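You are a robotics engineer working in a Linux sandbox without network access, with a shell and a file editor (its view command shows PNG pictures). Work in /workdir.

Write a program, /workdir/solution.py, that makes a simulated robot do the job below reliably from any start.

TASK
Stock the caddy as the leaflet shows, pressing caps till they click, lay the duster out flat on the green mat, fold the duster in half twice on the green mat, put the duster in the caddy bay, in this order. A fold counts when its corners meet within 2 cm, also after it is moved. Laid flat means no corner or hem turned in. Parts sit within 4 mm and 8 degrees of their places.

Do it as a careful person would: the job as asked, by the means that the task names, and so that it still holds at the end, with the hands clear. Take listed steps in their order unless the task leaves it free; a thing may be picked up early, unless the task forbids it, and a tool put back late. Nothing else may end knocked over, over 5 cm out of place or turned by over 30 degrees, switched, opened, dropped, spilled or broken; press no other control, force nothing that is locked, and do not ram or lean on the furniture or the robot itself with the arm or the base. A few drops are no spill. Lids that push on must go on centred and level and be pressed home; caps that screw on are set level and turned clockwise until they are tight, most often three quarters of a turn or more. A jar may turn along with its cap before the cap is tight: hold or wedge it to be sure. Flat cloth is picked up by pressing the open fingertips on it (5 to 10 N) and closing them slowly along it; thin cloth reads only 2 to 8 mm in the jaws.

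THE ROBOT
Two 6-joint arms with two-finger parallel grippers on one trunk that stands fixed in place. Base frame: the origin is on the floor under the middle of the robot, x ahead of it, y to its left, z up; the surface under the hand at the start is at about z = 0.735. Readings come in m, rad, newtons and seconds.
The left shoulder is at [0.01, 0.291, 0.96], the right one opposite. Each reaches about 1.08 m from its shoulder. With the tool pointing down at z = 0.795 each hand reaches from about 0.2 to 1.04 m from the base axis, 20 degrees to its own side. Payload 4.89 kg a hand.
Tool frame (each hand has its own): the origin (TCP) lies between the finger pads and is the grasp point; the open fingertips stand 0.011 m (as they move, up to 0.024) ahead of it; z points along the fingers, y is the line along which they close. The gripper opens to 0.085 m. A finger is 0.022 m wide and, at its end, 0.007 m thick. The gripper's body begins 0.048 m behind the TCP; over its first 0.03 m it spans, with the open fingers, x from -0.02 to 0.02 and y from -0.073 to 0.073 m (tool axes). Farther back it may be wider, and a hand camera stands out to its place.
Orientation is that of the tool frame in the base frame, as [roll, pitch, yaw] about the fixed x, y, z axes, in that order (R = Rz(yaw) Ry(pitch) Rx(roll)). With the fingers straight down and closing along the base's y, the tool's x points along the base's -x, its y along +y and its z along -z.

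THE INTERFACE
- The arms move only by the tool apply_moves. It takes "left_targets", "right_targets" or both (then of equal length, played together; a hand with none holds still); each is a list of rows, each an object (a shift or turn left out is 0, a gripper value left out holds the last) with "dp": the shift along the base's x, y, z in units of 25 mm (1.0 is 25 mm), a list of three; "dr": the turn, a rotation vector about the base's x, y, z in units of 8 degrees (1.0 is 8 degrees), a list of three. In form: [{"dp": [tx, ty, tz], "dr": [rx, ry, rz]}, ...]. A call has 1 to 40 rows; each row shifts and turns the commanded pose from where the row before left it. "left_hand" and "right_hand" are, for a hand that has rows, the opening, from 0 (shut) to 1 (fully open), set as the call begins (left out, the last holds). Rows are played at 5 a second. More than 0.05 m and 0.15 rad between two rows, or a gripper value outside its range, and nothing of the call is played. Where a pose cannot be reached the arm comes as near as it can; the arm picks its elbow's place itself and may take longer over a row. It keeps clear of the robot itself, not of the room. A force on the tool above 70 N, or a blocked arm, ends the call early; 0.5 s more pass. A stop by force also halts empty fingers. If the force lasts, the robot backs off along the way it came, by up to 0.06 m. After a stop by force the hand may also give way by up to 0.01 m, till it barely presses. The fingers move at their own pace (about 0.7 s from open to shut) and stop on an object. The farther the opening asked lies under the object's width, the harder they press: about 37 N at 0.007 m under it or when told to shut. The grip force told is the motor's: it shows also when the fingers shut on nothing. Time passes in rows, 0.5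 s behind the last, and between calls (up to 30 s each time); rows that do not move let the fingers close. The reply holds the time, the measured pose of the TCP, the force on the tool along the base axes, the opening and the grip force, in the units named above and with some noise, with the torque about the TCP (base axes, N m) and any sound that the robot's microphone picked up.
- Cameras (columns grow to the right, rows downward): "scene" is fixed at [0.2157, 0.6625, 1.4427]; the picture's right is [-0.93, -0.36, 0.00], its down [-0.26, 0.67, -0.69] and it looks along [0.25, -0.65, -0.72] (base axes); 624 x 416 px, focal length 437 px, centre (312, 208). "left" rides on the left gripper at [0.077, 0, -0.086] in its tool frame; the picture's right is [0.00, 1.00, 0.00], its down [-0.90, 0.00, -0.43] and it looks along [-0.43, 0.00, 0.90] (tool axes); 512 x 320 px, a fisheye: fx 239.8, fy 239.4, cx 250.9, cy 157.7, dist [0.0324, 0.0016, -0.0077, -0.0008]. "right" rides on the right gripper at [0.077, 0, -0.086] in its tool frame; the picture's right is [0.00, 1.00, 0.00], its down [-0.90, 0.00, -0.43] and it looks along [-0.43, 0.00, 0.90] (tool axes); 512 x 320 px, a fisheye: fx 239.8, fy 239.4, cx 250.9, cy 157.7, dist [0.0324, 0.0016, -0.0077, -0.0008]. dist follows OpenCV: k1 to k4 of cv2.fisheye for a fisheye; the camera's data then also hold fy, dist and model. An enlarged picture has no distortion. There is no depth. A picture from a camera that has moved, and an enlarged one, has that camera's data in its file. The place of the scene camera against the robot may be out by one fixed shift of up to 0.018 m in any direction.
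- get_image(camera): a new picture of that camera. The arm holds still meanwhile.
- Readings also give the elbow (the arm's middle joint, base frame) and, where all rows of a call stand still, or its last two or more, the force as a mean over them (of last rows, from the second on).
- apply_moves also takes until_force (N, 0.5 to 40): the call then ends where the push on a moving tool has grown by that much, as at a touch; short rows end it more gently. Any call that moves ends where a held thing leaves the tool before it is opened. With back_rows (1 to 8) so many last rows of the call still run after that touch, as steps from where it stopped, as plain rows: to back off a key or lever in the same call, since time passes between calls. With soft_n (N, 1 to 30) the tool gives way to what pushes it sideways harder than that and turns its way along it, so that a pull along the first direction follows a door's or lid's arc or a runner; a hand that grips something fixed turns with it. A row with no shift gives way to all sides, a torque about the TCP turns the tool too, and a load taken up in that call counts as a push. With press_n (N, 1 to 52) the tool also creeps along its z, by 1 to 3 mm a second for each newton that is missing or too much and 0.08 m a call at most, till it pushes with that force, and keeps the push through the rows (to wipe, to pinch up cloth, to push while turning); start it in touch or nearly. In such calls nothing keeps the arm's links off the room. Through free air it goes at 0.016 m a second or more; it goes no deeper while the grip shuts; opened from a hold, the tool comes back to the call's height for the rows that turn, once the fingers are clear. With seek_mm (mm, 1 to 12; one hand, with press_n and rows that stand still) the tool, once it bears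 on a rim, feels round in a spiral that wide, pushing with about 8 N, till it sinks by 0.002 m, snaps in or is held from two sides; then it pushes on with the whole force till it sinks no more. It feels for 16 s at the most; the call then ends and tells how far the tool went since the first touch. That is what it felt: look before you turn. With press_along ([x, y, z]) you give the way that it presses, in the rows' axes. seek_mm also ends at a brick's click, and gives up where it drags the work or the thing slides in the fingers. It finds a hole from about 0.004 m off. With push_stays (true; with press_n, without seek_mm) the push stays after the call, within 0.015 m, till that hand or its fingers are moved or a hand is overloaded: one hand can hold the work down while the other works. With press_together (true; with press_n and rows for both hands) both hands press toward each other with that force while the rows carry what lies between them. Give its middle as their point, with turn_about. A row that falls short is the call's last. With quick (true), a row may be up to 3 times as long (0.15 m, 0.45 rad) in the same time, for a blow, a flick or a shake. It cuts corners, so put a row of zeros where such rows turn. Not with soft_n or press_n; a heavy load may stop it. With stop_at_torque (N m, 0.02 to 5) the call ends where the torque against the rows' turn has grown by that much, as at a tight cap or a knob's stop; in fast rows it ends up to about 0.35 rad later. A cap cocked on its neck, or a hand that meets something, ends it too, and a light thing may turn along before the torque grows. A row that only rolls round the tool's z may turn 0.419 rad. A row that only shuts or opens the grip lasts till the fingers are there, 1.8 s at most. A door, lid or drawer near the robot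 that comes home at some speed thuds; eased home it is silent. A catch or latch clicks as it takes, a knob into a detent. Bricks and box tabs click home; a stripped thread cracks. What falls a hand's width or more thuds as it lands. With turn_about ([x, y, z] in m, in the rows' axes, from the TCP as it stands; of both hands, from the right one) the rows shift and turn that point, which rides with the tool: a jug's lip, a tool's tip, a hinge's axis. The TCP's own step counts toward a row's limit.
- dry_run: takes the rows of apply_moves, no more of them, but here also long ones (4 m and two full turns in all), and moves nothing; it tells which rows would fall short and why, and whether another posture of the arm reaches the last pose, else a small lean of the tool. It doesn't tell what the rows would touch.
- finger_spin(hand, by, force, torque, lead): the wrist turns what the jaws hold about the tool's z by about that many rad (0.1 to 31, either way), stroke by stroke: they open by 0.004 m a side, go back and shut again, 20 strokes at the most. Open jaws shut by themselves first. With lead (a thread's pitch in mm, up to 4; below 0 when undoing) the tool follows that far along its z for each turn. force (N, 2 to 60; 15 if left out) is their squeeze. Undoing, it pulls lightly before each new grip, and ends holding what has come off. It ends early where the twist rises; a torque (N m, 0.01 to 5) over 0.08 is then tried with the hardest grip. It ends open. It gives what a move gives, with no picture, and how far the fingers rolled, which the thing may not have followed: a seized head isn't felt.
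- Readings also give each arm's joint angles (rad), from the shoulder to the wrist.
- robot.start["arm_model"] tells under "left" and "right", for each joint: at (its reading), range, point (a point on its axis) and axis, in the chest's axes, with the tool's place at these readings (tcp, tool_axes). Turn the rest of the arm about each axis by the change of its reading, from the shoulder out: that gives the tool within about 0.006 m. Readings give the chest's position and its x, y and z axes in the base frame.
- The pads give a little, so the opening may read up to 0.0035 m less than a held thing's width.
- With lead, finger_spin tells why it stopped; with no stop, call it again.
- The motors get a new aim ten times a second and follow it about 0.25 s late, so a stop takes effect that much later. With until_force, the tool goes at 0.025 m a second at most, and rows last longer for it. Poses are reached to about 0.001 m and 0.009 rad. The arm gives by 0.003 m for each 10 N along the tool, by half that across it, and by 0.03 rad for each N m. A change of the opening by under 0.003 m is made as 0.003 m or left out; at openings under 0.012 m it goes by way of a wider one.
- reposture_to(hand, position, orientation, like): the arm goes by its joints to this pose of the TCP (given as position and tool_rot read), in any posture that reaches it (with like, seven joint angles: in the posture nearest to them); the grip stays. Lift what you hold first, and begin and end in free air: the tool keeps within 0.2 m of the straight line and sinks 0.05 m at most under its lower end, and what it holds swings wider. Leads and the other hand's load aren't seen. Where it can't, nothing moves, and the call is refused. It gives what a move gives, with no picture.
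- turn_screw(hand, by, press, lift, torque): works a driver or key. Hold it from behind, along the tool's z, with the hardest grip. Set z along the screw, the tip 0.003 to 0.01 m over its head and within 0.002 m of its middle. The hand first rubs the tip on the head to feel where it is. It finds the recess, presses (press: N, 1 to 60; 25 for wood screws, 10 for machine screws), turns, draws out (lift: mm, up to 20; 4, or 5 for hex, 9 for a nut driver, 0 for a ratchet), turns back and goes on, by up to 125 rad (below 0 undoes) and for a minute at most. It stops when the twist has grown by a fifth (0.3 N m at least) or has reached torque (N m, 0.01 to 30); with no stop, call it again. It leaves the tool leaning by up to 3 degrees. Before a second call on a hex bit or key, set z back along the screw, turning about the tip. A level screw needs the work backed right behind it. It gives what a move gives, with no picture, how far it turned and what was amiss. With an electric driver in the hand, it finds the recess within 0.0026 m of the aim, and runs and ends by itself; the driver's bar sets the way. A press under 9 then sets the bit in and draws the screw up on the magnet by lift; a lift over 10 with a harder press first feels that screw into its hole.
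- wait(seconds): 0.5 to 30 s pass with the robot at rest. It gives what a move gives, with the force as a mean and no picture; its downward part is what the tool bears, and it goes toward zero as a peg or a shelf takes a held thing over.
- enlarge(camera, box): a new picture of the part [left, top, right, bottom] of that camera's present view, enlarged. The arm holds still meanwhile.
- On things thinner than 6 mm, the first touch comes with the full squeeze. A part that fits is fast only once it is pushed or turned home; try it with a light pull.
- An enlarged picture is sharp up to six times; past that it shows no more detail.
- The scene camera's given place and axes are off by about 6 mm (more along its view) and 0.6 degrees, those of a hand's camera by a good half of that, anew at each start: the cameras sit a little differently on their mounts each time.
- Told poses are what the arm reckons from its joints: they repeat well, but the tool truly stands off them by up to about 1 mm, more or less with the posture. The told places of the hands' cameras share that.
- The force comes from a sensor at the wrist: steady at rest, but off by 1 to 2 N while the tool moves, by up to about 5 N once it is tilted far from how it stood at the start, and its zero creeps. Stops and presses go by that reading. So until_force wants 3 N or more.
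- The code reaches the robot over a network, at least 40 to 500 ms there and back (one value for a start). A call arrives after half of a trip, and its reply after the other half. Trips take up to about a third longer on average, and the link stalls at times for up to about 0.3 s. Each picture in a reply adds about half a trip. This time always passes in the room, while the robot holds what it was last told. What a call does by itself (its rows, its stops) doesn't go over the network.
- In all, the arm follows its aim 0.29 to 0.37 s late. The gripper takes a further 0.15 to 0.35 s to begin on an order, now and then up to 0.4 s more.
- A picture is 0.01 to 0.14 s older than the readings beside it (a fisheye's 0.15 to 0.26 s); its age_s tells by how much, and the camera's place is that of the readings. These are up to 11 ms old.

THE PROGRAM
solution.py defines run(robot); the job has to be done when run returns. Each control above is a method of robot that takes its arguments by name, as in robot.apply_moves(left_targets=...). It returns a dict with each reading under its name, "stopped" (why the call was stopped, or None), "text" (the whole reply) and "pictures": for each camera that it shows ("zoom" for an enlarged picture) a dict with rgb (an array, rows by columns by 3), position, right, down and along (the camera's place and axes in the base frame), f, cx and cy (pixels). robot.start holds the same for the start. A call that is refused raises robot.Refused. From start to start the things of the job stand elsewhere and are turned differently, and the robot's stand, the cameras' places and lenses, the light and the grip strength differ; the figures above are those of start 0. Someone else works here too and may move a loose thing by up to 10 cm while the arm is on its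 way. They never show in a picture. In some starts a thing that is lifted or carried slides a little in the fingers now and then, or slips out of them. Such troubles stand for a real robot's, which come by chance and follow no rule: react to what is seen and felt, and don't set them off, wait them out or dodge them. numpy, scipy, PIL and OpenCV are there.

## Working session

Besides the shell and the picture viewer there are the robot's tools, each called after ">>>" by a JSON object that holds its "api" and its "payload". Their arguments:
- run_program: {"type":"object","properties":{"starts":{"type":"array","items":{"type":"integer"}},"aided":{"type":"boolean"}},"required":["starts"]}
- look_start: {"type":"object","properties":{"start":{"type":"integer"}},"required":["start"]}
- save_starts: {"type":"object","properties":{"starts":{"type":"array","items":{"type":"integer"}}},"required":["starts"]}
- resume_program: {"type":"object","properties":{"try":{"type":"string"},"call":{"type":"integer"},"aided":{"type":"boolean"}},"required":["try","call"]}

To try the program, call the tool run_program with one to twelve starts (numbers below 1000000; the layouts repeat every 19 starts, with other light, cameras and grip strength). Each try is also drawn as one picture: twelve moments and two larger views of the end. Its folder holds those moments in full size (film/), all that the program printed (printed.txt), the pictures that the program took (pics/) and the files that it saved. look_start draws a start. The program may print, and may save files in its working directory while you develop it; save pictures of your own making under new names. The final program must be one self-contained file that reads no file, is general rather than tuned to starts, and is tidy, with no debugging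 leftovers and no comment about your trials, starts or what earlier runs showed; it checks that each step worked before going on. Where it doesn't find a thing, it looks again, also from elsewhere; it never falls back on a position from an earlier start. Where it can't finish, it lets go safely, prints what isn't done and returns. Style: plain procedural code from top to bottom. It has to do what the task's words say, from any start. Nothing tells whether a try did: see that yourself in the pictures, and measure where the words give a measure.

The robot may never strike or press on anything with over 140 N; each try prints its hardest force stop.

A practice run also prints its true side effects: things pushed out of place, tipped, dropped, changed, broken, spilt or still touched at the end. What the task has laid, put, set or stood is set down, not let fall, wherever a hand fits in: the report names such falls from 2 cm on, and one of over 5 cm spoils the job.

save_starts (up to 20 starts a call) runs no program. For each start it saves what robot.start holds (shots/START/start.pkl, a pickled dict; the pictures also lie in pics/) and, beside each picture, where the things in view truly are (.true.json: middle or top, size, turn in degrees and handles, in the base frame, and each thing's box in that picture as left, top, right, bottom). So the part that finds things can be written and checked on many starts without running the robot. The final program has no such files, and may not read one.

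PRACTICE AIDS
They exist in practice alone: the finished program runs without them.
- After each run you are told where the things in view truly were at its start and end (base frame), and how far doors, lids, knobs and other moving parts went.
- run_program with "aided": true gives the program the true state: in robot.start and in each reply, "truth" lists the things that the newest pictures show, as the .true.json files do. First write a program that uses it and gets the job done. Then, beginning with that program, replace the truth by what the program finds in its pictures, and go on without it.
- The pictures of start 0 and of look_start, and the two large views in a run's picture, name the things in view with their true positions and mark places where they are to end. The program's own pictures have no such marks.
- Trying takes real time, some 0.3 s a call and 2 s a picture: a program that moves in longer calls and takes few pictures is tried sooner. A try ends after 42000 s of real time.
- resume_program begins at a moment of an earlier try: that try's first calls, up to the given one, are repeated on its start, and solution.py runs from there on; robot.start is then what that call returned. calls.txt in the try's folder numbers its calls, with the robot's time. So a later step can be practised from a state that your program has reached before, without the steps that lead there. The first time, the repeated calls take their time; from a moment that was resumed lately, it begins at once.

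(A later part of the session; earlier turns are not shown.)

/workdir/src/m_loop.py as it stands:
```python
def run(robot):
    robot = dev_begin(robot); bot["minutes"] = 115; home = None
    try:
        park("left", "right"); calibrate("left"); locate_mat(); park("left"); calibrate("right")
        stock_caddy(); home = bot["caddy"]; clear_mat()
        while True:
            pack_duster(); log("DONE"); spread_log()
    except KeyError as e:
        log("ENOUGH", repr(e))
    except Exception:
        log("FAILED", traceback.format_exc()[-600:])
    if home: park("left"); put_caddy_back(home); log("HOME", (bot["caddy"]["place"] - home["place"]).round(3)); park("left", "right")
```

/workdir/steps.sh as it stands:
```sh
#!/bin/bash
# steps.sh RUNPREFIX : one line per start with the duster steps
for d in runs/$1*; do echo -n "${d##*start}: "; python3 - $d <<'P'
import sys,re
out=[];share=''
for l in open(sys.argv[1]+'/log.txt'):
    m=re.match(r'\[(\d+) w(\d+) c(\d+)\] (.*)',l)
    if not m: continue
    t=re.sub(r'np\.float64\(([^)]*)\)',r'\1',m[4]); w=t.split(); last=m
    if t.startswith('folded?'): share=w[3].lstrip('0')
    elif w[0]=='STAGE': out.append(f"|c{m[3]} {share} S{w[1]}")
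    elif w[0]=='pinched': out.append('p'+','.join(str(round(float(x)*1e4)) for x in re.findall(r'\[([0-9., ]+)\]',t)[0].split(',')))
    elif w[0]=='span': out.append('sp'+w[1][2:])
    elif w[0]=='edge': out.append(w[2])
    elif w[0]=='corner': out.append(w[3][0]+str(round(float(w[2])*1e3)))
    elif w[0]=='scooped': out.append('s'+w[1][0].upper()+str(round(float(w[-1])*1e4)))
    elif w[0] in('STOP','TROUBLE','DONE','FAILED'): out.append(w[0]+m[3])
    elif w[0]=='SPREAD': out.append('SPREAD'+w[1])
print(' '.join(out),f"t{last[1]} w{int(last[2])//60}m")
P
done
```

>>> {"api": "run_program", "payload": {"starts": [42,26,36,52,21,27,30,31,34,29,44,51], "aided": true}}

```text
start 42: the program ran to its end; ended at 1966 s after 1037 calls; force stops 0; side effects: none; picture: runs/057_start42/film.png
truly, at the start (base frame, m): cleaning caddy middle [0.434, -0.035, 0.749], turned 15.0 degrees; cleaner bottle middle [0.686, -0.258, 0.779], turned 174.0 degrees; swab tube middle [0.332, -0.275, 0.77], turned -112.0 degrees; dusting brush middle [0.371, -0.35, 0.775], turned -29.0 degrees; air blower middle [0.32, -0.519, 0.787], turned 99.0 degrees; bottle cap middle [0.538, -0.222, 0.747], turned 150.0 degrees; tube cap middle [0.356, -0.423, 0.745], turned 83.0 degrees; brush cap middle [0.609, -0.357, 0.749], turned -76.0 degrees; duster middle [0.669, -0.2, 0.757], its own corners [[0.614, -0.227, 0.736], [0.59, -0.154, 0.736], [0.736, -0.223, 0.748], [0.76, -0.273, 0.748]], 20% lying open; green mat top [0.465, 0.179, 0.737], turned -89.0 degrees; caddy bay top [0.44, -0.059, 0.742], turned 15.0 degrees; short antenna middle [0.6, -0.499, 0.784], turned 91.0 degrees; radio housing middle [0.531, -0.57, 0.795], turned -89.0 degrees; antenna holder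 middle [0.6, -0.499, 0.747], turned -89.0 degrees; leaflet middle [0.794, 0.158, 0.868], turned -89.0 degrees; channel knob middle [0.43, -0.522, 0.745], turned 91.0 degrees
truly, at the end (base frame, m): cleaning caddy middle [0.418, -0.142, 0.748], turned 75.0 degrees; cleaner bottle middle [0.302, -0.187, 0.785], turned -149.0 degrees; swab tube middle [0.314, -0.141, 0.776], turned 19.0 degrees; dusting brush middle [0.325, -0.098, 0.781], turned 59.0 degrees; air blower middle [0.338, -0.05, 0.793], turned -138.0 degrees; bottle cap middle [0.302, -0.187, 0.826], turned 137.0 degrees; tube cap middle [0.314, -0.141, 0.807], turned -141.0 degrees; brush cap middle [0.325, -0.098, 0.807], turned 94.0 degrees; duster middle [0.464, 0.168, 0.752], its own corners [[0.416, 0.086, 0.739], [0.544, 0.18, 0.741], [0.533, 0.172, 0.738], [0.374, 0.134, 0.74]], 33% lying open; green mat top [0.465, 0.179, 0.737], turned -89.0 degrees; caddy bay top [0.442, -0.148, 0.741], turned 75.0 degrees; radio housing middle [0.531, -0.57, 0.795], turned -89.0 degrees; red tape gun middle [0.429, 0.493, 0.764], turned 11.0 degrees; short antenna middle [0.6, -0.499, 0.784], turned 91.0 degrees; channel knob middle [0.43, -0.522, 0.745], turned 91.0 degrees; spares carton right top flap middle [0.501, 0.71, 0.74], turned to -0.0 degrees (shut 90.0, open 0.0)
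truly, parts that move: spares carton right top flap turns from 90 (shut) to 0 (open) degrees: -0 at the start, -0 to -0 on the way, -0 at the end; spares carton right wall turns from 90 (shut) to 0 (open) degrees: 2 at the start, 2 to 2 on the way, 2 at the end; spares carton back wall turns from 90 (shut) to 0 (open) degrees: 178 at the start, 178 to 178 on the way, 178 at the end; spares carton back top flap turns from 90 (shut) to 0 (open) degrees: 0 at the start, 0 to 0 on the way, 0 at the end; spares carton right bottom flap turns from 90 (shut) to 0 (open) degrees: -0 at the start, -0 to -0 on the way, -0 at the end

start 26: the program ran to its end; ended at 1739 s after 1045 calls; force stops 0; side effects: none; picture: runs/057_start26/film.png
truly, at the start (base frame, m): cleaning caddy middle [0.384, -0.002, 0.749], turned -139.0 degrees; cleaner bottle middle [0.674, -0.213, 0.779], turned -175.0 degrees; swab tube middle [0.334, -0.25, 0.77], turned 103.0 degrees; dusting brush middle [0.44, -0.383, 0.775], turned 88.0 degrees; air blower middle [0.49, -0.305, 0.787], turned -16.0 degrees; bottle cap middle [0.261, -0.252, 0.747], turned 122.0 degrees; tube cap middle [0.35, -0.376, 0.745], turned 124.0 degrees; brush cap middle [0.694, -0.37, 0.749], turned 123.0 degrees; duster middle [0.667, -0.136, 0.751], its own corners [[0.597, -0.162, 0.736], [0.562, -0.099, 0.748], [0.751, -0.135, 0.736], [0.731, -0.206, 0.736]], 27% lying open; green mat top [0.455, 0.22, 0.737], turned -91.0 degrees; caddy bay top [0.368, 0.016, 0.742], turned -139.0 degrees; leaflet middle [0.787, 0.184, 0.868], turned -90.0 degrees; short antenna middle [0.564, -0.463, 0.784], turned 89.0 degrees; antenna holder middle [0.564, -0.463, 0.747], turned -91.0 degrees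; radio housing middle [0.493, -0.531, 0.795], turned -91.0 degrees; channel knob middle [0.394, -0.479, 0.745], turned 89.0 degrees
truly, at the end (base frame, m): cleaning caddy middle [0.384, -0.002, 0.749], turned -138.0 degrees; cleaner bottle middle [0.507, -0.028, 0.785], turned 128.0 degrees; swab tube middle [0.47, -0.06, 0.776], turned 137.0 degrees; dusting brush middle [0.438, -0.089, 0.781], turned 134.0 degrees; air blower middle [0.4, -0.123, 0.793], turned 27.0 degrees; bottle cap middle [0.507, -0.028, 0.826], turned 153.0 degrees; tube cap middle [0.47, -0.06, 0.807], turned -177.0 degrees; brush cap middle [0.438, -0.089, 0.807], turned 129.0 degrees; duster middle [0.579, 0.161, 0.749], its own corners [[0.49, 0.071, 0.742], [0.657, 0.062, 0.763], [0.513, 0.154, 0.738], [0.542, 0.326, 0.738]], 37% lying open; green mat top [0.455, 0.22, 0.737], turned -91.0 degrees; caddy bay top [0.368, 0.017, 0.742], turned -138.0 degrees; radio housing middle [0.493, -0.531, 0.795], turned -91.0 degrees; short antenna middle [0.564, -0.463, 0.784], turned 89.0 degrees; red tape gun middle [0.432, 0.535, 0.764], turned 9.0 degrees; channel knob middle [0.394, -0.479, 0.745], turned 89.0 degrees; antenna holder middle [0.564, -0.463, 0.747], turned -91.0 degrees
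truly, parts that move: spares carton right wall turns from 90 (shut) to 0 (open) degrees: 2 at the start, 2 to 2 on the way, 2 at the end; spares carton right top flap turns from 90 (shut) to 0 (open) degrees: -0 at the start, -0 to -0 on the way, -0 at the end; spares carton back wall turns from 90 (shut) to 0 (open) degrees: 178 at the start, 178 to 178 on the way, 178 at the end; spares carton back top flap turns from 90 (shut) to 0 (open) degrees: 0 at the start, 0 to 0 on the way, 0 at the end; spares carton right bottom flap turns from 90 (shut) to 0 (open) degrees: -0 at the start, -0 to -0 on the way, -0 at the end

start 36: the program ran to its end; ended at 1820 s after 964 calls; force stops 0; side effects: none; picture: runs/057_start36/film.png
truly, at the start (base frame, m): cleaning caddy middle [0.398, -0.019, 0.749], turned 88.0 degrees; cleaner bottle middle [0.714, -0.282, 0.779], turned 83.0 degrees; swab tube middle [0.416, -0.414, 0.77], turned -129.0 degrees; dusting brush middle [0.537, -0.311, 0.775], turned 71.0 degrees; air blower middle [0.318, -0.212, 0.787], turned 82.0 degrees; bottle cap middle [0.458, -0.338, 0.747], turned -114.0 degrees; tube cap middle [0.395, -0.359, 0.745], turned -69.0 degrees; brush cap middle [0.439, -0.263, 0.749], turned 38.0 degrees; duster middle [0.694, -0.183, 0.752], its own corners [[0.636, -0.195, 0.736], [0.607, -0.138, 0.744], [0.748, -0.204, 0.736], [0.76, -0.261, 0.738]], 23% lying open; green mat top [0.486, 0.192, 0.737], turned -90.0 degrees; caddy bay top [0.423, -0.019, 0.742], turned 88.0 degrees; short antenna middle [0.611, -0.489, 0.784], turned 90.0 degrees; radio housing middle [0.541, -0.559, 0.795], turned -90.0 degrees; antenna holder middle [0.611, -0.489, 0.747], turned -90.0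 degrees; channel knob middle [0.441, -0.508, 0.745], turned 90.0 degrees; leaflet middle [0.814, 0.166, 0.868], turned -90.0 degrees
truly, at the end (base frame, m): cleaning caddy middle [0.401, -0.019, 0.749], turned 88.0 degrees; cleaner bottle middle [0.297, -0.088, 0.785], turned 89.0 degrees; swab tube middle [0.299, -0.04, 0.777], turned -113.0 degrees; dusting brush middle [0.301, 0.003, 0.782], turned 167.0 degrees; air blower middle [0.303, 0.053, 0.795], turned 156.0 degrees; bottle cap middle [0.297, -0.089, 0.826], turned 2.0 degrees; tube cap middle [0.299, -0.041, 0.808], turned 67.0 degrees; brush cap middle [0.301, 0.002, 0.808], turned 121.0 degrees; duster middle [0.436, 0.108, 0.757], its own corners [[0.496, 0.16, 0.738], [0.433, 0.132, 0.747], [0.51, 0.142, 0.742], [0.435, 0.13, 0.765]], 13% lying open; green mat top [0.486, 0.192, 0.737], turned -90.0 degrees; caddy bay top [0.425, -0.02, 0.742], turned 88.0 degrees; radio housing middle [0.541, -0.559, 0.795], turned -90.0 degrees; red tape gun middle [0.455, 0.506, 0.764], turned 10.0 degrees; short antenna middle [0.611, -0.489, 0.784], turned 90.0 degrees; channel knob middle [0.441, -0.508, 0.745], turned 90.0 degrees; spares carton right wall middle [0.442, 0.721, 0.74], turned to 2.0 degrees (shut 90.0, open 0.0)
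truly, parts that move: spares carton right wall turns from 90 (shut) to 0 (open) degrees: 2 at the start, 2 to 2 on the way, 2 at the end; spares carton right top flap turns from 90 (shut) to 0 (open) degrees: -0 at the start, -0 to -0 on the way, -0 at the end; spares carton back wall turns from 90 (shut) to 0 (open) degrees: 178 at the start, 178 to 178 on the way, 178 at the end; spares carton right bottom flap turns from 90 (shut) to 0 (open) degrees: -0 at the start, -0 to -0 on the way, -0 at the end; spares carton back top flap turns from 90 (shut) to 0 (open) degrees: 0 at the start, 0 to 0 on the way, 0 at the end

start 52: the program ran to its end; ended at 539 s after 422 calls; force stops 0; side effects: none; picture: runs/057_start52/film.png
truly, at the start (base frame, m): cleaning caddy middle [0.534, 0.063, 0.749], turned 19.0 degrees; cleaner bottle middle [0.713, -0.251, 0.779], turned -138.0 degrees; swab tube middle [0.533, -0.123, 0.77], turned -13.0 degrees; dusting brush middle [0.603, -0.288, 0.775], turned 60.0 degrees; air blower middle [0.459, -0.228, 0.787], turned -78.0 degrees; bottle cap middle [0.647, -0.16, 0.747], turned -66.0 degrees; tube cap middle [0.443, -0.14, 0.745], turned -32.0 degrees; brush cap middle [0.673, -0.327, 0.749], turned -81.0 degrees; duster middle [0.798, -0.026, 0.752], its own corners [[0.732, -0.074, 0.736], [0.708, 0.011, 0.744], [0.853, -0.033, 0.736], [0.829, -0.119, 0.736]], 24% lying open; green mat top [0.603, 0.316, 0.737], turned -88.0 degrees; caddy bay top [0.542, 0.04, 0.742], turned 19.0 degrees; radio housing middle [0.679, -0.433, 0.795], turned -88.0 degrees; short antenna middle [0.747, -0.361, 0.784], turned 92.0 degrees; channel knob middle [0.578, -0.385, 0.745], turned 92.0 degrees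; antenna holder middle [0.747, -0.361, 0.747], turned -88.0 degrees; leaflet middle [0.931, 0.306, 0.868], turned -90.0 degrees
truly, at the end (base frame, m): cleaning caddy middle [0.534, 0.063, 0.749], turned 19.0 degrees; cleaner bottle middle [0.438, 0.136, 0.789], turned -25.0 degrees; swab tube middle [0.533, -0.123, 0.77], turned -13.0 degrees; dusting brush middle [0.603, -0.288, 0.775], turned 60.0 degrees; air blower middle [0.459, -0.228, 0.787], turned -78.0 degrees; bottle cap middle [0.446, 0.139, 0.83], turned 23.0 degrees; tube cap middle [0.443, -0.14, 0.745], turned -32.0 degrees; brush cap middle [0.673, -0.327, 0.749], turned -81.0 degrees; duster middle [0.798, -0.026, 0.752], its own corners [[0.732, -0.074, 0.736], [0.708, 0.011, 0.744], [0.853, -0.033, 0.736], [0.829, -0.119, 0.736]], 24% lying open; green mat top [0.603, 0.316, 0.737], turned -88.0 degrees; caddy bay top [0.542, 0.04, 0.742], turned 19.0 degrees; red tape gun middle [0.564, 0.629, 0.764], turned 12.0 degrees; spares carton right bottom flap middle [0.454, 0.842, 0.74], turned to -0.0 degrees (shut 90.0, open 0.0)
truly, parts that move: spares carton right bottom flap turns from 90 (shut) to 0 (open) degrees: -0 at the start, -0 to -0 on the way, -0 at the end

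start 21: the program ran to its end; ended at 1816 s after 1101 calls; force stops 0; side effects: none; picture: runs/057_start21/film.png
truly, at the start (base frame, m): cleaning caddy middle [0.475, -0.072, 0.749], turned 140.0 degrees; cleaner bottle middle [0.577, -0.262, 0.779], turned 0.0 degrees; swab tube middle [0.833, -0.132, 0.77], turned 77.0 degrees; dusting brush middle [0.528, -0.291, 0.775], turned 178.0 degrees; air blower middle [0.412, -0.405, 0.787], turned 27.0 degrees; bottle cap middle [0.669, -0.326, 0.747], turned -144.0 degrees; tube cap middle [0.627, -0.389, 0.745], turned 21.0 degrees; brush cap middle [0.844, -0.257, 0.749], turned -104.0 degrees; duster middle [0.736, -0.087, 0.755], its own corners [[0.677, -0.133, 0.736], [0.651, -0.062, 0.756], [0.822, -0.056, 0.736], [0.803, -0.14, 0.743]], 23% lying open; green mat top [0.515, 0.222, 0.737], turned -85.0 degrees; caddy bay top [0.49, -0.054, 0.742], turned 140.0 degrees; short antenna middle [0.704, -0.443, 0.784], turned 95.0 degrees; radio housing middle [0.641, -0.519, 0.795], turned -85.0 degrees; antenna holder middle [0.704, -0.443, 0.747], turned -85.0 degrees; channel knob middle [0.537, -0.479, 0.745], turned 95.0 degrees; leaflet middle [0.847, 0.24, 0.868], turned -86.0 degrees
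truly, at the end (base frame, m): cleaning caddy middle [0.477, -0.072, 0.749], turned 140.0 degrees; cleaner bottle middle [0.468, -0.197, 0.785], turned 81.0 degrees; swab tube middle [0.432, -0.165, 0.776], turned -99.0 degrees; dusting brush middle [0.399, -0.137, 0.781], turned 138.0 degrees; air blower middle [0.36, -0.106, 0.793], turned 5.0 degrees; bottle cap middle [0.467, -0.197, 0.826], turned -78.0 degrees; tube cap middle [0.432, -0.165, 0.808], turned -9.0 degrees; brush cap middle [0.398, -0.137, 0.807], turned 180.0 degrees; duster middle [0.53, 0.194, 0.74], its own corners [[0.365, 0.314, 0.742], [0.412, 0.041, 0.74], [0.69, 0.064, 0.738], [0.646, 0.346, 0.746]], 93% lying open; green mat top [0.515, 0.222, 0.737], turned -85.0 degrees; caddy bay top [0.493, -0.053, 0.743], turned 140.0 degrees; red tape gun middle [0.455, 0.532, 0.764], turned 15.0 degrees; radio housing middle [0.641, -0.519, 0.795], turned -85.0 degrees; channel knob middle [0.537, -0.479, 0.745], turned 95.0 degrees; volume knob middle [0.514, -0.562, 0.743], turned 95.0 degrees; spares carton right wall middle [0.421, 0.745, 0.74], turned to 2.0 degrees (shut 90.0, open 0.0)
truly, parts that move: spares carton right wall turns from 90 (shut) to 0 (open) degrees: 2 at the start, 2 to 2 on the way, 2 at the end; spares carton right top flap turns from 90 (shut) to 0 (open) degrees: -0 at the start, -0 to -0 on the way, -0 at the end; spares carton back wall turns from 90 (shut) to 0 (open) degrees: 178 at the start, 178 to 178 on the way, 178 at the end; spares carton right bottom flap turns from 90 (shut) to 0 (open) degrees: -0 at the start, -0 to -0 on the way, -0 at the end; spares carton back top flap turns from 90 (shut) to 0 (open) degrees: 0 at the start, 0 to 0 on the way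, 0 at the end

start 27: the program crashed; ended at 1201 s after 735 calls; force stops 0; side effects: none; picture: runs/057_start27/film.png
truly, at the start (base frame, m): cleaning caddy middle [0.427, 0.074, 0.749], turned -13.0 degrees; cleaner bottle middle [0.548, -0.149, 0.779], turned -126.0 degrees; swab tube middle [0.617, -0.165, 0.77], turned -22.0 degrees; dusting brush middle [0.503, -0.336, 0.775], turned 158.0 degrees; air blower middle [0.398, -0.262, 0.787], turned -16.0 degrees; bottle cap middle [0.714, -0.2, 0.747], turned -107.0 degrees; tube cap middle [0.316, -0.268, 0.745], turned -72.0 degrees; brush cap middle [0.557, -0.217, 0.749], turned 40.0 degrees; duster middle [0.69, -0.026, 0.755], its own corners [[0.627, -0.065, 0.736], [0.608, 0.007, 0.756], [0.779, -0.004, 0.736], [0.751, -0.086, 0.743]], 23% lying open; green mat top [0.502, 0.304, 0.737], turned -90.0 degrees; caddy bay top [0.422, 0.05, 0.742], turned -13.0 degrees; short antenna middle [0.622, -0.377, 0.784], turned 90.0 degrees; radio housing middle [0.552, -0.447, 0.795], turned -90.0 degrees; antenna holder middle [0.622, -0.377, 0.747], turned -90.0 degrees; leaflet middle [0.832, 0.282, 0.868], turned -92.0 degrees; channel knob middle [0.452, -0.396, 0.745], turned 90.0 degrees
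truly, at the end (base frame, m): cleaning caddy middle [0.434, -0.137, 0.748], turned 110.0 degrees; cleaner bottle middle [0.365, -0.24, 0.785], turned 83.0 degrees; swab tube middle [0.348, -0.196, 0.776], turned 87.0 degrees; dusting brush middle [0.333, -0.155, 0.781], turned -83.0 degrees; air blower middle [0.316, -0.107, 0.793], turned 90.0 degrees; bottle cap middle [0.365, -0.24, 0.826], turned -2.0 degrees; tube cap middle [0.348, -0.196, 0.807], turned 21.0 degrees; brush cap middle [0.333, -0.155, 0.807], turned 51.0 degrees; duster middle [0.521, 0.263, 0.74], its own corners [[0.657, 0.328, 0.738], [0.666, 0.322, 0.74], [0.373, 0.328, 0.744], [0.38, 0.322, 0.754]], 49% lying open; green mat top [0.502, 0.304, 0.737], turned -90.0 degrees; caddy bay top [0.457, -0.128, 0.741], turned 110.0 degrees; leaflet middle [0.836, 0.283, 0.868], turned -94.0 degrees; red tape gun middle [0.474, 0.618, 0.764], turned 10.0 degrees
truly, parts that move: spares carton right wall turns from 90 (shut) to 0 (open) degrees: 2 at the start, 2 to 2 on the way, 2 at the end; spares carton right top flap turns from 90 (shut) to 0 (open) degrees: -0 at the start, -0 to -0 on the way, -0 at the end; spares carton right bottom flap turns from 90 (shut) to 0 (open) degrees: -0 at the start, -0 to -0 on the way, -0 at the end; spares carton back top flap turns from 90 (shut) to 0 (open) degrees: 0 at the start, 0 to 0 on the way, 0 at the end; spares carton back wall turns from 90 (shut) to 0 (open) degrees: 178 at the start, 178 to 178 on the way, 178 at the end
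trying again: an arm ran into something
Traceback (most recent call last):
  File "solution.py", line 1791, in run
    if home: park("left"); put_caddy_back(home); log("HOME", (bot["caddy"]["place"] - home["place"]).round(3)); park("left", "right")
             ~~~~^^^^^^^^
  File "solution.py", line 258, in park
    move({hand: raised(here(hand), max(0.95, here(hand)[2])) for hand in hands}, {hand: parked(hand) for hand in hands})
    ~~~~^^^^^^^^^^^^^^^^^^^^^^^^^^^^^^^^^^^^^^^^^^^^^^^^^^^^^^^^^^^^^^^^^^^^^^^^^^^^^^^^^^^^^^^^^^^^^^^^^^^^^^^^^^^^^^^^
  File "solution.py", line 187, in move
    if play(route(stops, **pace), jaws):
       ~~~~^^^^^^^^^^^^^^^^^^^^^^^^^^^^
  File "solution.py", line 157, in play
    raise RuntimeError("an arm ran into something")
RuntimeError: an arm ran into something

start 30: the program ran to its end; ended at 1833 s after 1026 calls; force stops 0; side effects: none; picture: runs/057_start30/film.png
truly, at the start (base frame, m): cleaning caddy middle [0.452, 0.062, 0.749], turned -106.0 degrees; cleaner bottle middle [0.529, -0.115, 0.779], turned 40.0 degrees; swab tube middle [0.666, -0.192, 0.77], turned -98.0 degrees; dusting brush middle [0.401, -0.302, 0.775], turned 24.0 degrees; air blower middle [0.541, -0.282, 0.787], turned -162.0 degrees; bottle cap middle [0.403, -0.122, 0.747], turned -128.0 degrees; tube cap middle [0.336, -0.199, 0.745], turned 25.0 degrees; brush cap middle [0.763, -0.317, 0.749], turned -132.0 degrees; duster middle [0.693, -0.084, 0.755], its own corners [[0.641, -0.099, 0.736], [0.617, -0.038, 0.736], [0.718, -0.108, 0.784], [0.728, -0.184, 0.736]], 20% lying open; green mat top [0.537, 0.274, 0.737], turned -93.0 degrees; caddy bay top [0.428, 0.069, 0.742], turned -106.0 degrees; short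 antenna middle [0.62, -0.413, 0.784], turned 87.0 degrees; antenna holder middle [0.62, -0.413, 0.747], turned -93.0 degrees; radio housing middle [0.546, -0.478, 0.795], turned -93.0 degrees; leaflet middle [0.874, 0.237, 0.868], turned -94.0 degrees; channel knob middle [0.449, -0.422, 0.745], turned 87.0 degrees
truly, at the end (base frame, m): cleaning caddy middle [0.45, 0.061, 0.749], turned -106.0 degrees; cleaner bottle middle [0.567, 0.104, 0.787], turned 37.0 degrees; swab tube middle [0.554, 0.058, 0.777], turned -75.0 degrees; dusting brush middle [0.542, 0.016, 0.782], turned 101.0 degrees; air blower middle [0.528, -0.032, 0.793], turned -90.0 degrees; bottle cap middle [0.567, 0.104, 0.828], turned -147.0 degrees; tube cap middle [0.554, 0.058, 0.809], turned -40.0 degrees; brush cap middle [0.542, 0.016, 0.808], turned -78.0 degrees; duster middle [0.612, 0.236, 0.743], its own corners [[0.671, 0.423, 0.744], [0.521, 0.261, 0.753], [0.632, 0.055, 0.753], [0.494, 0.218, 0.748]], 43% lying open; green mat top [0.537, 0.274, 0.737], turned -93.0 degrees; caddy bay top [0.426, 0.067, 0.742], turned -106.0 degrees; radio housing middle [0.546, -0.478, 0.795], turned -93.0 degrees; red tape gun middle [0.525, 0.589, 0.764], turned 7.0 degrees; channel knob middle [0.449, -0.422, 0.745], turned 87.0 degrees; short antenna middle [0.62, -0.413, 0.784], turned 87.0 degrees; volume knob middle [0.415, -0.5, 0.743], turned 87.0 degrees
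truly, parts that move: spares carton right bottom flap turns from 90 (shut) to 0 (open) degrees: -0 at the start, -0 to -0 on the way, -0 at the end; spares carton right wall turns from 90 (shut) to 0 (open) degrees: 2 at the start, 2 to 2 on the way, 2 at the end; spares carton back bottom flap turns from 90 (shut) to 0 (open) degrees: 0 at the start, 0 to 0 on the way, 0 at the end; spares carton back wall turns from 90 (shut) to 0 (open) degrees: 178 at the start, 178 to 178 on the way, 178 at the end; spares carton right top flap turns from 90 (shut) to 0 (open) degrees: -0 at the start, -0 to -0 on the way, -0 at the end; spares carton back top flap turns from 90 (shut) to 0 (open) degrees: 0 at the start, 0 to 0 on the way, 0 at the end

start 31: the program ran to its end; ended at 1904 s after 1008 calls; force stops 0; side effects: none; picture: runs/057_start31/film.png
truly, at the start (base frame, m): cleaning caddy middle [0.51, -0.046, 0.749], turned -133.0 degrees; cleaner bottle middle [0.51, -0.388, 0.779], turned -142.0 degrees; swab tube middle [0.443, -0.385, 0.77], turned 68.0 degrees; dusting brush middle [0.419, -0.248, 0.775], turned -148.0 degrees; air blower middle [0.821, -0.299, 0.787], turned -164.0 degrees; bottle cap middle [0.57, -0.284, 0.747], turned 70.0 degrees; tube cap middle [0.73, -0.301, 0.745], turned -172.0 degrees; brush cap middle [0.637, -0.398, 0.749], turned -9.0 degrees; duster middle [0.789, -0.116, 0.756], its own corners [[0.737, -0.14, 0.736], [0.707, -0.078, 0.739], [0.842, -0.135, 0.736], [0.823, -0.209, 0.736]], 20% lying open; green mat top [0.587, 0.231, 0.737], turned -91.0 degrees; caddy bay top [0.492, -0.029, 0.742], turned -133.0 degrees; short antenna middle [0.7, -0.451, 0.784], turned 89.0 degrees;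 radio housing middle [0.629, -0.519, 0.795], turned -91.0 degrees; channel knob middle [0.53, -0.468, 0.745], turned 89.0 degrees; antenna holder middle [0.7, -0.451, 0.747], turned -91.0 degrees; leaflet middle [0.927, 0.229, 0.868], turned -91.0 degrees
truly, at the end (base frame, m): cleaning caddy middle [0.508, -0.044, 0.749], turned -133.0 degrees; cleaner bottle middle [0.633, -0.059, 0.785], turned -48.0 degrees; swab tube middle [0.599, -0.095, 0.776], turned 164.0 degrees; dusting brush middle [0.57, -0.126, 0.781], turned -108.0 degrees; air blower middle [0.535, -0.162, 0.793], turned -117.0 degrees; bottle cap middle [0.633, -0.06, 0.826], turned 141.0 degrees; tube cap middle [0.6, -0.095, 0.807], turned -124.0 degrees; brush cap middle [0.57, -0.127, 0.807], turned 60.0 degrees; duster middle [0.559, 0.199, 0.739], its own corners [[0.702, 0.346, 0.738], [0.423, 0.335, 0.745], [0.413, 0.056, 0.738], [0.689, 0.069, 0.751]], 97% lying open; green mat top [0.587, 0.231, 0.737], turned -91.0 degrees; caddy bay top [0.49, -0.027, 0.743], turned -133.0 degrees; radio housing middle [0.629, -0.519, 0.795], turned -91.0 degrees; red tape gun middle [0.562, 0.546, 0.764], turned 9.0 degrees; channel knob middle [0.53, -0.468, 0.745], turned 89.0 degrees; volume knob middle [0.499, -0.547, 0.743], turned 89.0 degrees; short antenna middle [0.7, -0.451, 0.784], turned 89.0 degrees
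truly, parts that move: spares carton right bottom flap turns from 90 (shut) to 0 (open) degrees: -0 at the start, -0 to -0 on the way, -0 at the end; spares carton right wall turns from 90 (shut) to 0 (open) degrees: 2 at the start, 2 to 2 on the way, 2 at the end; spares carton back bottom flap turns from 90 (shut) to 0 (open) degrees: 0 at the start, 0 to 0 on the way, 0 at the end; spares carton back wall turns from 90 (shut) to 0 (open) degrees: 178 at the start, 178 to 178 on the way, 178 at the end; spares carton right top flap turns from 90 (shut) to 0 (open) degrees: -0 at the start, -0 to -0 on the way, -0 at the end; spares carton back top flap turns from 90 (shut) to 0 (open) degrees: 0 at the start, 0 to 0 on the way, 0 at the end

start 34: the program ran to its end; ended at 275 s after 235 calls; force stops 0; side effects: none; picture: runs/057_start34/film.png
truly, at the start (base frame, m): cleaning caddy middle [0.554, -0.035, 0.749], turned 65.0 degrees; cleaner bottle middle [0.503, -0.372, 0.779], turned 90.0 degrees; swab tube middle [0.669, -0.415, 0.77], turned 64.0 degrees; dusting brush middle [0.461, -0.317, 0.775], turned 146.0 degrees; air blower middle [0.444, -0.248, 0.787], turned -83.0 degrees; bottle cap middle [0.675, -0.221, 0.747], turned -176.0 degrees; tube cap middle [0.771, -0.16, 0.745], turned 12.0 degrees; brush cap middle [0.562, -0.463, 0.749], turned 28.0 degrees; duster middle [0.839, -0.075, 0.754], its own corners [[0.751, -0.135, 0.741], [0.757, -0.052, 0.742], [0.9, -0.083, 0.756], [0.885, -0.158, 0.736]], 20% lying open; green mat top [0.58, 0.242, 0.737], turned -84.0 degrees; caddy bay top [0.576, -0.045, 0.742], turned 65.0 degrees; leaflet middle [0.921, 0.24, 0.868], turned -84.0 degrees; red tape gun middle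 [0.514, 0.551, 0.764], turned 16.0 degrees; channel knob middle [0.613, -0.458, 0.745], turned 96.0 degrees; radio housing middle [0.718, -0.497, 0.795], turned -84.0 degrees; short antenna middle [0.78, -0.419, 0.784], turned 96.0 degrees
truly, at the end (base frame, m): cleaning caddy middle [0.554, -0.035, 0.749], turned 65.0 degrees; cleaner bottle middle [0.54, 0.209, 0.781], turned 116.0 degrees; swab tube middle [0.669, -0.415, 0.77], turned 64.0 degrees; dusting brush middle [0.461, -0.317, 0.775], turned 146.0 degrees; air blower middle [0.444, -0.248, 0.787], turned -83.0 degrees; bottle cap middle [0.675, -0.221, 0.747], turned -176.0 degrees; tube cap middle [0.771, -0.16, 0.745], turned 12.0 degrees; brush cap middle [0.562, -0.463, 0.749], turned 28.0 degrees; duster middle [0.839, -0.075, 0.754], its own corners [[0.751, -0.135, 0.741], [0.757, -0.052, 0.742], [0.9, -0.083, 0.756], [0.885, -0.158, 0.736]], 20% lying open; green mat top [0.58, 0.242, 0.737], turned -84.0 degrees; caddy bay top [0.576, -0.045, 0.742], turned 65.0 degrees; red tape gun middle [0.514, 0.551, 0.764], turned 16.0 degrees; leaflet middle [0.921, 0.24, 0.868], turned -84.0 degrees; spares carton right wall middle [0.476, 0.764, 0.74], turned to 2.0 degrees (shut 90.0, open 0.0); spares carton right bottom flap middle [0.386, 0.754, 0.74], turned to -0.0 degrees (shut 90.0, open 0.0); spares carton back wall middle [0.472, 0.799, 0.747], turned to 178.0 degrees (shut 90.0, open 0.0)
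truly, parts that move: spares carton right wall turns from 90 (shut) to 0 (open) degrees: 2 at the start, 2 to 2 on the way, 2 at the end; spares carton right bottom flap turns from 90 (shut) to 0 (open) degrees: -0 at the start, -0 to -0 on the way, -0 at the end; spares carton back wall turns from 90 (shut) to 0 (open) degrees: 178 at the start, 178 to 178 on the way, 178 at the end; spares carton back bottom flap turns from 90 (shut) to 0 (open) degrees: 0 at the start, 0 to 0 on the way, 0 at the end

start 29: the program ran to its end; ended at 2009 s after 1229 calls; force stops 0; side effects: none; picture: runs/057_start29/film.png
truly, at the start (base frame, m): cleaning caddy middle [0.559, -0.126, 0.749], turned -173.0 degrees; cleaner bottle middle [0.831, -0.364, 0.779], turned -97.0 degrees; swab tube middle [0.428, -0.458, 0.77], turned 99.0 degrees; dusting brush middle [0.749, -0.344, 0.775], turned 35.0 degrees; air blower middle [0.669, -0.457, 0.787], turned 7.0 degrees; bottle cap middle [0.688, -0.343, 0.747], turned 108.0 degrees; tube cap middle [0.62, -0.521, 0.745], turned -6.0 degrees; brush cap middle [0.437, -0.565, 0.749], turned 157.0 degrees; duster middle [0.78, -0.197, 0.755], its own corners [[0.716, -0.236, 0.736], [0.698, -0.163, 0.756], [0.869, -0.175, 0.736], [0.841, -0.257, 0.743]], 23% lying open; green mat top [0.593, 0.134, 0.737], turned -91.0 degrees; caddy bay top [0.556, -0.102, 0.742], turned -173.0 degrees; channel knob middle [0.541, -0.566, 0.745], turned 89.0 degrees; radio housing middle [0.64, -0.617, 0.795], turned -91.0 degrees; short antenna middle [0.711, -0.548, 0.784], turned 89.0 degrees; volume knob middle [0.51, -0.646, 0.743], turned 89.0 degrees; leaflet middle [0.931, 0.09, 0.868], turned -91.0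 degrees
truly, at the end (base frame, m): cleaning caddy middle [0.559, -0.123, 0.749], turned -173.0 degrees; cleaner bottle middle [0.644, -0.214, 0.785], turned -118.0 degrees; swab tube middle [0.597, -0.22, 0.776], turned 173.0 degrees; dusting brush middle [0.553, -0.225, 0.781], turned 44.0 degrees; air blower middle [0.503, -0.23, 0.793], turned 24.0 degrees; bottle cap middle [0.645, -0.214, 0.826], turned 118.0 degrees; tube cap middle [0.597, -0.22, 0.807], turned 82.0 degrees; brush cap middle [0.553, -0.225, 0.807], turned -158.0 degrees; duster middle [0.538, -0.111, 0.748], its own corners [[0.594, -0.02, 0.75], [0.595, -0.043, 0.749], [0.603, -0.052, 0.752], [0.59, -0.02, 0.748]], 27% lying open; green mat top [0.593, 0.134, 0.737], turned -91.0 degrees; caddy bay top [0.556, -0.098, 0.742], turned -173.0 degrees; spares carton right bottom flap middle [0.463, 0.665, 0.74], turned to -0.0 degrees (shut 90.0, open 0.0); spares carton back bottom flap middle [0.46, 0.7, 0.747], turned to 0.0 degrees (shut 90.0, open 0.0); red tape gun middle [0.564, 0.449, 0.764], turned 12.0 degrees; spares carton right wall middle [0.553, 0.664, 0.74], turned to 2.0 degrees (shut 90.0, open 0.0); spares carton back wall middle [0.554, 0.699, 0.747], turned to 178.0 degrees (shut 90.0, open 0.0)
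truly, parts that move: spares carton right bottom flap turns from 90 (shut) to 0 (open) degrees: -0 at the start, -0 to -0 on the way, -0 at the end; spares carton back bottom flap turns from 90 (shut) to 0 (open) degrees: 0 at the start, 0 to 0 on the way, 0 at the end; spares carton right wall turns from 90 (shut) to 0 (open) degrees: 2 at the start, 2 to 2 on the way, 2 at the end; spares carton back wall turns from 90 (shut) to 0 (open) degrees: 178 at the start, 178 to 178 on the way, 178 at the end; spares carton right top flap turns from 90 (shut) to 0 (open) degrees: -0 at the start, -0 to -0 on the way, -0 at the end; spares carton back top flap turns from 90 (shut) to 0 (open) degrees: 0 at the start, 0 to 0 on the way, 0 at the end

start 44: the program ran to its end; ended at 1882 s after 1164 calls; force stops 0; side effects: none; picture: runs/057_start44/film.png
truly, at the start (base frame, m): cleaning caddy middle [0.45, 0.02, 0.749], turned 1.0 degrees; cleaner bottle middle [0.683, -0.187, 0.779], turned 134.0 degrees; swab tube middle [0.416, -0.159, 0.77], turned -113.0 degrees; dusting brush middle [0.42, -0.247, 0.775], turned 179.0 degrees; air blower middle [0.491, -0.188, 0.787], turned -41.0 degrees; bottle cap middle [0.605, -0.207, 0.747], turned 1.0 degrees; tube cap middle [0.619, -0.076, 0.745], turned 112.0 degrees; brush cap middle [0.729, -0.095, 0.749], turned 32.0 degrees; duster middle [0.709, 0.032, 0.755], its own corners [[0.651, -0.014, 0.736], [0.624, 0.056, 0.756], [0.795, 0.064, 0.736], [0.777, -0.02, 0.743]], 23% lying open; green mat top [0.484, 0.338, 0.737], turned -84.0 degrees; caddy bay top [0.45, -0.005, 0.742], turned 1.0 degrees; short antenna middle [0.683, -0.324, 0.784], turned 96.0 degrees; antenna holder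 middle [0.683, -0.324, 0.747], turned -84.0 degrees; radio housing middle [0.621, -0.401, 0.795], turned -84.0 degrees; channel knob middle [0.516, -0.363, 0.745], turned 96.0 degrees; leaflet middle [0.825, 0.335, 0.868], turned -84.0 degrees
truly, at the end (base frame, m): cleaning caddy middle [0.452, 0.007, 0.749], turned 6.0 degrees; cleaner bottle middle [0.368, 0.098, 0.785], turned 86.0 degrees; swab tube middle [0.415, 0.103, 0.777], turned 130.0 degrees; dusting brush middle [0.459, 0.109, 0.782], turned 179.0 degrees; air blower middle [0.508, 0.113, 0.795], turned -83.0 degrees; bottle cap middle [0.367, 0.098, 0.826], turned -135.0 degrees; tube cap middle [0.415, 0.103, 0.808], turned 75.0 degrees; brush cap middle [0.459, 0.109, 0.808], turned -20.0 degrees; duster middle [0.528, 0.227, 0.747], its own corners [[0.475, 0.066, 0.736], [0.497, 0.292, 0.741], [0.559, 0.31, 0.741], [0.46, 0.308, 0.761]], 45% lying open; green mat top [0.484, 0.338, 0.737], turned -84.0 degrees; caddy bay top [0.455, -0.018, 0.742], turned 6.0 degrees; radio housing middle [0.621, -0.401, 0.795], turned -84.0 degrees; red tape gun middle [0.419, 0.647, 0.764], turned 16.0 degrees; volume knob middle [0.495, -0.445, 0.743], turned 96.0 degrees; channel knob middle [0.516, -0.363, 0.745], turned 96.0 degrees; short antenna middle [0.683, -0.324, 0.784], turned 96.0 degrees
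truly, parts that move: spares carton right top flap turns from 90 (shut) to 0 (open) degrees: -0 at the start, -0 to -0 on the way, -0 at the end; spares carton back top flap turns from 90 (shut) to 0 (open) degrees: 0 at the start, 0 to 0 on the way, 0 at the end; spares carton right wall turns from 90 (shut) to 0 (open) degrees: 2 at the start, 2 to 2 on the way, 2 at the end

start 51: the program ran to its end; ended at 2042 s after 1015 calls; force stops 0; side effects: none; picture: runs/057_start51/film.png
truly, at the start (base frame, m): cleaning caddy middle [0.543, 0.019, 0.749], turned -172.0 degrees; cleaner bottle middle [0.684, -0.173, 0.779], turned -92.0 degrees; swab tube middle [0.467, -0.287, 0.77], turned -89.0 degrees; dusting brush middle [0.835, -0.236, 0.775], turned 44.0 degrees; air blower middle [0.563, -0.196, 0.787], turned 171.0 degrees; bottle cap middle [0.6, -0.303, 0.747], turned -79.0 degrees; tube cap middle [0.436, -0.193, 0.745], turned -112.0 degrees; brush cap middle [0.824, -0.129, 0.749], turned 153.0 degrees; duster middle [0.834, -0.021, 0.755], its own corners [[0.775, -0.066, 0.736], [0.749, 0.004, 0.756], [0.92, 0.01, 0.736], [0.901, -0.074, 0.743]], 23% lying open; green mat top [0.612, 0.288, 0.737], turned -84.0 degrees; caddy bay top [0.54, 0.043, 0.742], turned -172.0 degrees; channel knob middle [0.636, -0.413, 0.745], turned 96.0 degrees; leaflet middle [0.953, 0.281, 0.868], turned -84.0 degrees; radio housing middle [0.74, -0.453, 0.795], turned -84.0 degrees; short antenna middle [0.803, -0.377, 0.784], turned 96.0 degrees; antenna holder middle [0.803, -0.377, 0.747], turned -84.0 degrees
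truly, at the end (base frame, m): cleaning caddy middle [0.543, 0.019, 0.749], turned -172.0 degrees; cleaner bottle middle [0.63, -0.07, 0.785], turned -71.0 degrees; swab tube middle [0.584, -0.077, 0.776], turned -92.0 degrees; dusting brush middle [0.54, -0.084, 0.781], turned 49.0 degrees; air blower middle [0.491, -0.091, 0.793], turned 170.0 degrees; bottle cap middle [0.63, -0.071, 0.826], turned -45.0 degrees; tube cap middle [0.584, -0.077, 0.807], turned 151.0 degrees; brush cap middle [0.54, -0.084, 0.807], turned 23.0 degrees; duster middle [0.629, 0.24, 0.739], its own corners [[0.516, 0.097, 0.739], [0.467, 0.353, 0.738], [0.75, 0.399, 0.74], [0.775, 0.128, 0.738]], 97% lying open; green mat top [0.612, 0.288, 0.737], turned -84.0 degrees; caddy bay top [0.539, 0.044, 0.743], turned -172.0 degrees; red tape gun middle [0.551, 0.597, 0.764], turned 16.0 degrees; volume knob middle [0.614, -0.496, 0.743], turned 96.0 degrees; channel knob middle [0.636, -0.413, 0.745], turned 96.0 degrees; radio housing middle [0.74, -0.453, 0.795], turned -84.0 degrees; spares carton right bottom flap middle [0.427, 0.802, 0.74], turned to -0.0 degrees (shut 90.0, open 0.0)
truly, parts that move: spares carton right bottom flap turns from 90 (shut) to 0 (open) degrees: -0 at the start, -0 to -0 on the way, -0 at the end; spares carton right wall turns from 90 (shut) to 0 (open) degrees: 2 at the start, 2 to 2 on the way, 2 at the end; spares carton back bottom flap turns from 90 (shut) to 0 (open) degrees: 0 at the start, 0 to 0 on the way, 0 at the end; spares carton back wall turns from 90 (shut) to 0 (open) degrees: 178 at the start, 178 to 178 on the way, 178 at the end; spares carton right top flap turns from 90 (shut) to 0 (open) degrees: -0 at the start, -0 to -0 on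 the way, -0 at the end; spares carton back top flap turns from 90 (shut) to 0 (open) degrees: 0 at the start, 0 to 0 on the way, 0 at the end
```

```bash
cd /workdir && ./steps.sh 057
```

```text
21: |c365 .22 S0 p55 |c403 .32 S0 p23 STOP430 p0 |c452 .34 S0 p23 |c490 .3 S0 p23 p35 sp23 |c539 .52 S0 flip p0,35 |c561 .51 S0 flip p23,29 sp268 |c592 .36 S0 same p43,49 |c614 .38 S0 flip p41,32 |c636 .35 S0 p41 p29 sp325 |c685 .44 S0 same p35,35 |c707 .38 S0 p41 p20 sp339 |c756 .43 S0 flip p35,23 |c778 .44 S0 p29 p9 sp424 |c833 .41 S0 p20 p23 sp367 |c881 .38 S0 flip p32,43 |c903 .37 S0 p64 p20 sp364 |c952 .48 S0 flip p23,23 sp207 |c983 .83 S0 flip p23,23 sp253 |c1013 .95 S0 d20 d5 d5 d9 |c1051 .96 S0 t1811 w119m
26: |c407 .25 S0 p33 |c445 .32 S0 STOP456 p0 |c468 .32 S0 p20 p23 sp289 |c517 .55 S0 flip p17,26 STOP533 sp221 |c545 .31 S0 p33 p0 |c594 .44 S0 p83 p23 sp342 |c643 .44 S0 same p112,36 |c671 .31 S0 p36 p26 sp265 |c719 .45 S0 flip p13,20 STOP735 sp241 |c747 .32 S0 p23 |c785 .38 S0 flip p36,23 |c811 .34 S0 same p36,23 |c837 .35 S0 same p63,23 |c863 .36 S0 flip p40,33 |c889 .34 S0 p26 p20 sp345 |c938 .41 S0 flip p20,33 sp263 |c969 .42 S0 flip p26,23 sp201 |c1000 .34 S0 same p76,43 |c1022 .36 S0 t1736 w118m
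27: |c380 .21 S0 p40 |c418 .32 S0 p29 p32 sp324 |c467 .43 S0 flip p32,77 sp167 |c498 .89 S0 flip p19,29 sp226 |c528 .96 S0 d17 d10 w23 |c557 .99 S0 d9 d11 w23 |c585 .99 S0 flip STOP594 p29,19 sp259 |c615 .98 S0 d21 w21 |c636 .98 S0 d18 d12 |c660 .99 S1 p24,24 |c703 .5 S2 STOP712 sR51 |c722 .43 S0 flip STOP731 TROUBLE731 STOP734 FAILED734 STOP735 t1200 w60m
29: |c386 .22 S0 p109 p0 |c435 .39 S0 flip p25,31 sp294 |c466 .49 S0 p93 p19 sp37 |c515 .46 S0 p81 p0 |c564 .29 S0 p28 p9 sp426 |c619 .35 S0 same p28,37 |c647 .35 S0 flip p12,87 |c675 .33 S0 flip STOP687 p28,68 |c703 .31 S0 p81 |c740 .29 S0 p19 p19 sp37 |c789 .55 S0 flip p28,19 sp206 |c820 .84 S0 flip p19,25 sp248 |c850 .98 S0 d11 d5 d9 w12 |c885 .99 S1 p25,25 |c913 .5 S0 same p25,28 sp239 |c944 .5 S0 flip p25,25 sp201 |c975 .89 S0 flip p28,19 sp248 |c1005 .97 S0 d10 d12 d12 |c1036 .98 S0 d14 w15 |c1056 .98 S1 p25,25 |c1099 .5 S2 sR19 sL15 |c1133 .48 S2 sR25 sL31 |c1178 .24 S3 sR37 |c1208 .25 S0 t2006 w127m
30: |c374 .18 S0 p41 p0 |c423 .31 S0 p0 |c446 .31 S0 p19 |c484 .37 S0 flip p0,22 |c510 .36 S0 flip STOP520 p11,70 |c536 .36 S0 flip p19,19 sp253 |c567 .46 S0 flip p59,30 |c589 .48 S0 p30 p30 sp363 |c638 .46 S0 flip p92,15 |c660 .46 S0 flip p19,44 |c682 .44 S0 same p41,37 |c704 .44 S0 flip p19,41 |c726 .44 S0 p22 p0 |c775 .32 S0 p44 |c813 .37 S0 flip p104,33 |c839 .37 S0 p30 |c877 .36 S0 flip STOP889 p48,19 |c903 .35 S0 flip p22,11 STOP919 sp286 |c932 .22 S0 p41 p22 sp291 |c981 .41 S0 flip p33,44 |c1003 .41 S0 t1829 w119m
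31: |c369 .17 S0 p26 p29 sp373 |c418 .54 S0 flip p13,26 sp224 STOP440 |c451 .48 S0 same p77,26 |c473 .48 S0 p29 p19 sp361 |c522 .49 S0 p13 STOP535 |c540 .21 S0 p32 |c578 .22 S0 p29 p77 sp355 |c627 .43 S0 p19 p51 sp397 |c676 .4 S0 p45 |c714 .18 S0 p29 p32 sp36 |c763 .49 S0 flip p29,38 sp209 |c794 .74 S0 same p26,32 sp21 |c824 .92 S0 flip p29,38 sp236 |c854 .89 S0 flip p26,29 sp263 |c884 .96 S0 d6 w19 |c903 .97 S0 d18 w29 |c924 .98 S0 d6 w24 |c943 .96 S0 same p29,19 sp269 |c973 .97 S0 STOP983 t1900 w119m
34: STOP76 FAILED235 t275 w6m
36: STOP137 |c406 .22 S0 p40 p32 sp279 |c455 .56 S0 flip p24,40 |c477 .54 S0 flip p32,20 sp173 |c508 .52 S0 same p28,20 sp361 STOP531 |c544 .42 S0 flip p36,32 |c570 .4 S0 p28 p20 sp369 |c619 .45 S0 p36 |c657 .28 S0 p32 |c695 .21 S0 p36 |c733 .22 S0 p68 |c771 .21 S0 p28 |c809 .23 S0 p116 |c847 .24 S0 p24 |c885 .24 S0 p44 |c923 .22 S0 t1816 w119m
42: |c534 .17 S0 p29 |c572 .42 S0 flip p33,24 sp234 |c603 .48 S0 flip STOP612 p24,29 sp234 |c634 .75 S0 same p29,24 sp238 |c664 .87 S0 flip p24,20 sp257 |c694 .98 S1 p24,24 |c737 .5 S2 sR29 sL9 |c771 .47 S2 sR29 sL0 |c805 .46 S0 same p24,20 sp218 |c836 .53 S0 flip p59,0 |c858 .46 S0 same p24,20 sp169 |c889 .48 S0 flip p0,48 |c911 .48 S0 p44 p20 sp294 |c960 .46 S0 flip p24,15 STOP976 sp231 |c989 .32 S0 STOP1033 t1960 w122m
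44: |c423 .21 S0 p85 |c461 .49 S0 p12 STOP476 |c485 .34 S0 p21 p23 sp356 |c534 .48 S0 flip p28,28 sp195 |c566 .45 S0 p23 p0 |c615 .31 S0 p37 |c653 .39 S0 p23 p0 |c702 .28 S0 p39 |c740 .38 S0 p23 |c778 .4 S0 flip p32,23 sp311 |c810 .39 S0 p37 |c848 .24 S0 p16 p7 STOP881 |c892 .28 S0 p23 |c930 .29 S0 p21 p21 sp354 |c979 .38 S0 flip p32,16 sp192 |c1011 .43 S0 flip p23,23 sp241 |c1042 .35 S0 same p48,21 |c1065 .34 S0 same p76,28 |c1091 .35 S0 p23 p0 |c1140 .42 S0 t1879 w122m
51: |c369 .22 S0 p36 p23 sp354 |c419 .26 S0 p23 p27 sp339 |c469 .52 S0 flip p23,97 sp183 |c502 .71 S0 same p27,27 sp224 |c533 .92 S0 d8 d5 w19 |c560 .93 S0 flip p23,21 sp268 |c591 .99 S0 d13 d9 |c614 .99 S0 d10 d9 |c637 .99 S1 p23,27 |c680 .5 S2 sR23 sL97 |c714 .48 S2 sR23 sL40 STOP738 |c754 .45 S0 same p32,23 sp23 |c786 .52 S0 flip STOP799 p0,13 |c808 .49 S0 flip p32,23 sp238 |c840 .5 S0 same p40,27 |c868 .43 S0 p21 p21 sp333 |c918 .47 S0 flip p27,27 sp222 |c950 .93 S0 d13 d12 d12 w36 |c993 .97 S0 t2037 w117m
52: STOP76 FAILED422 t538 w12m
```

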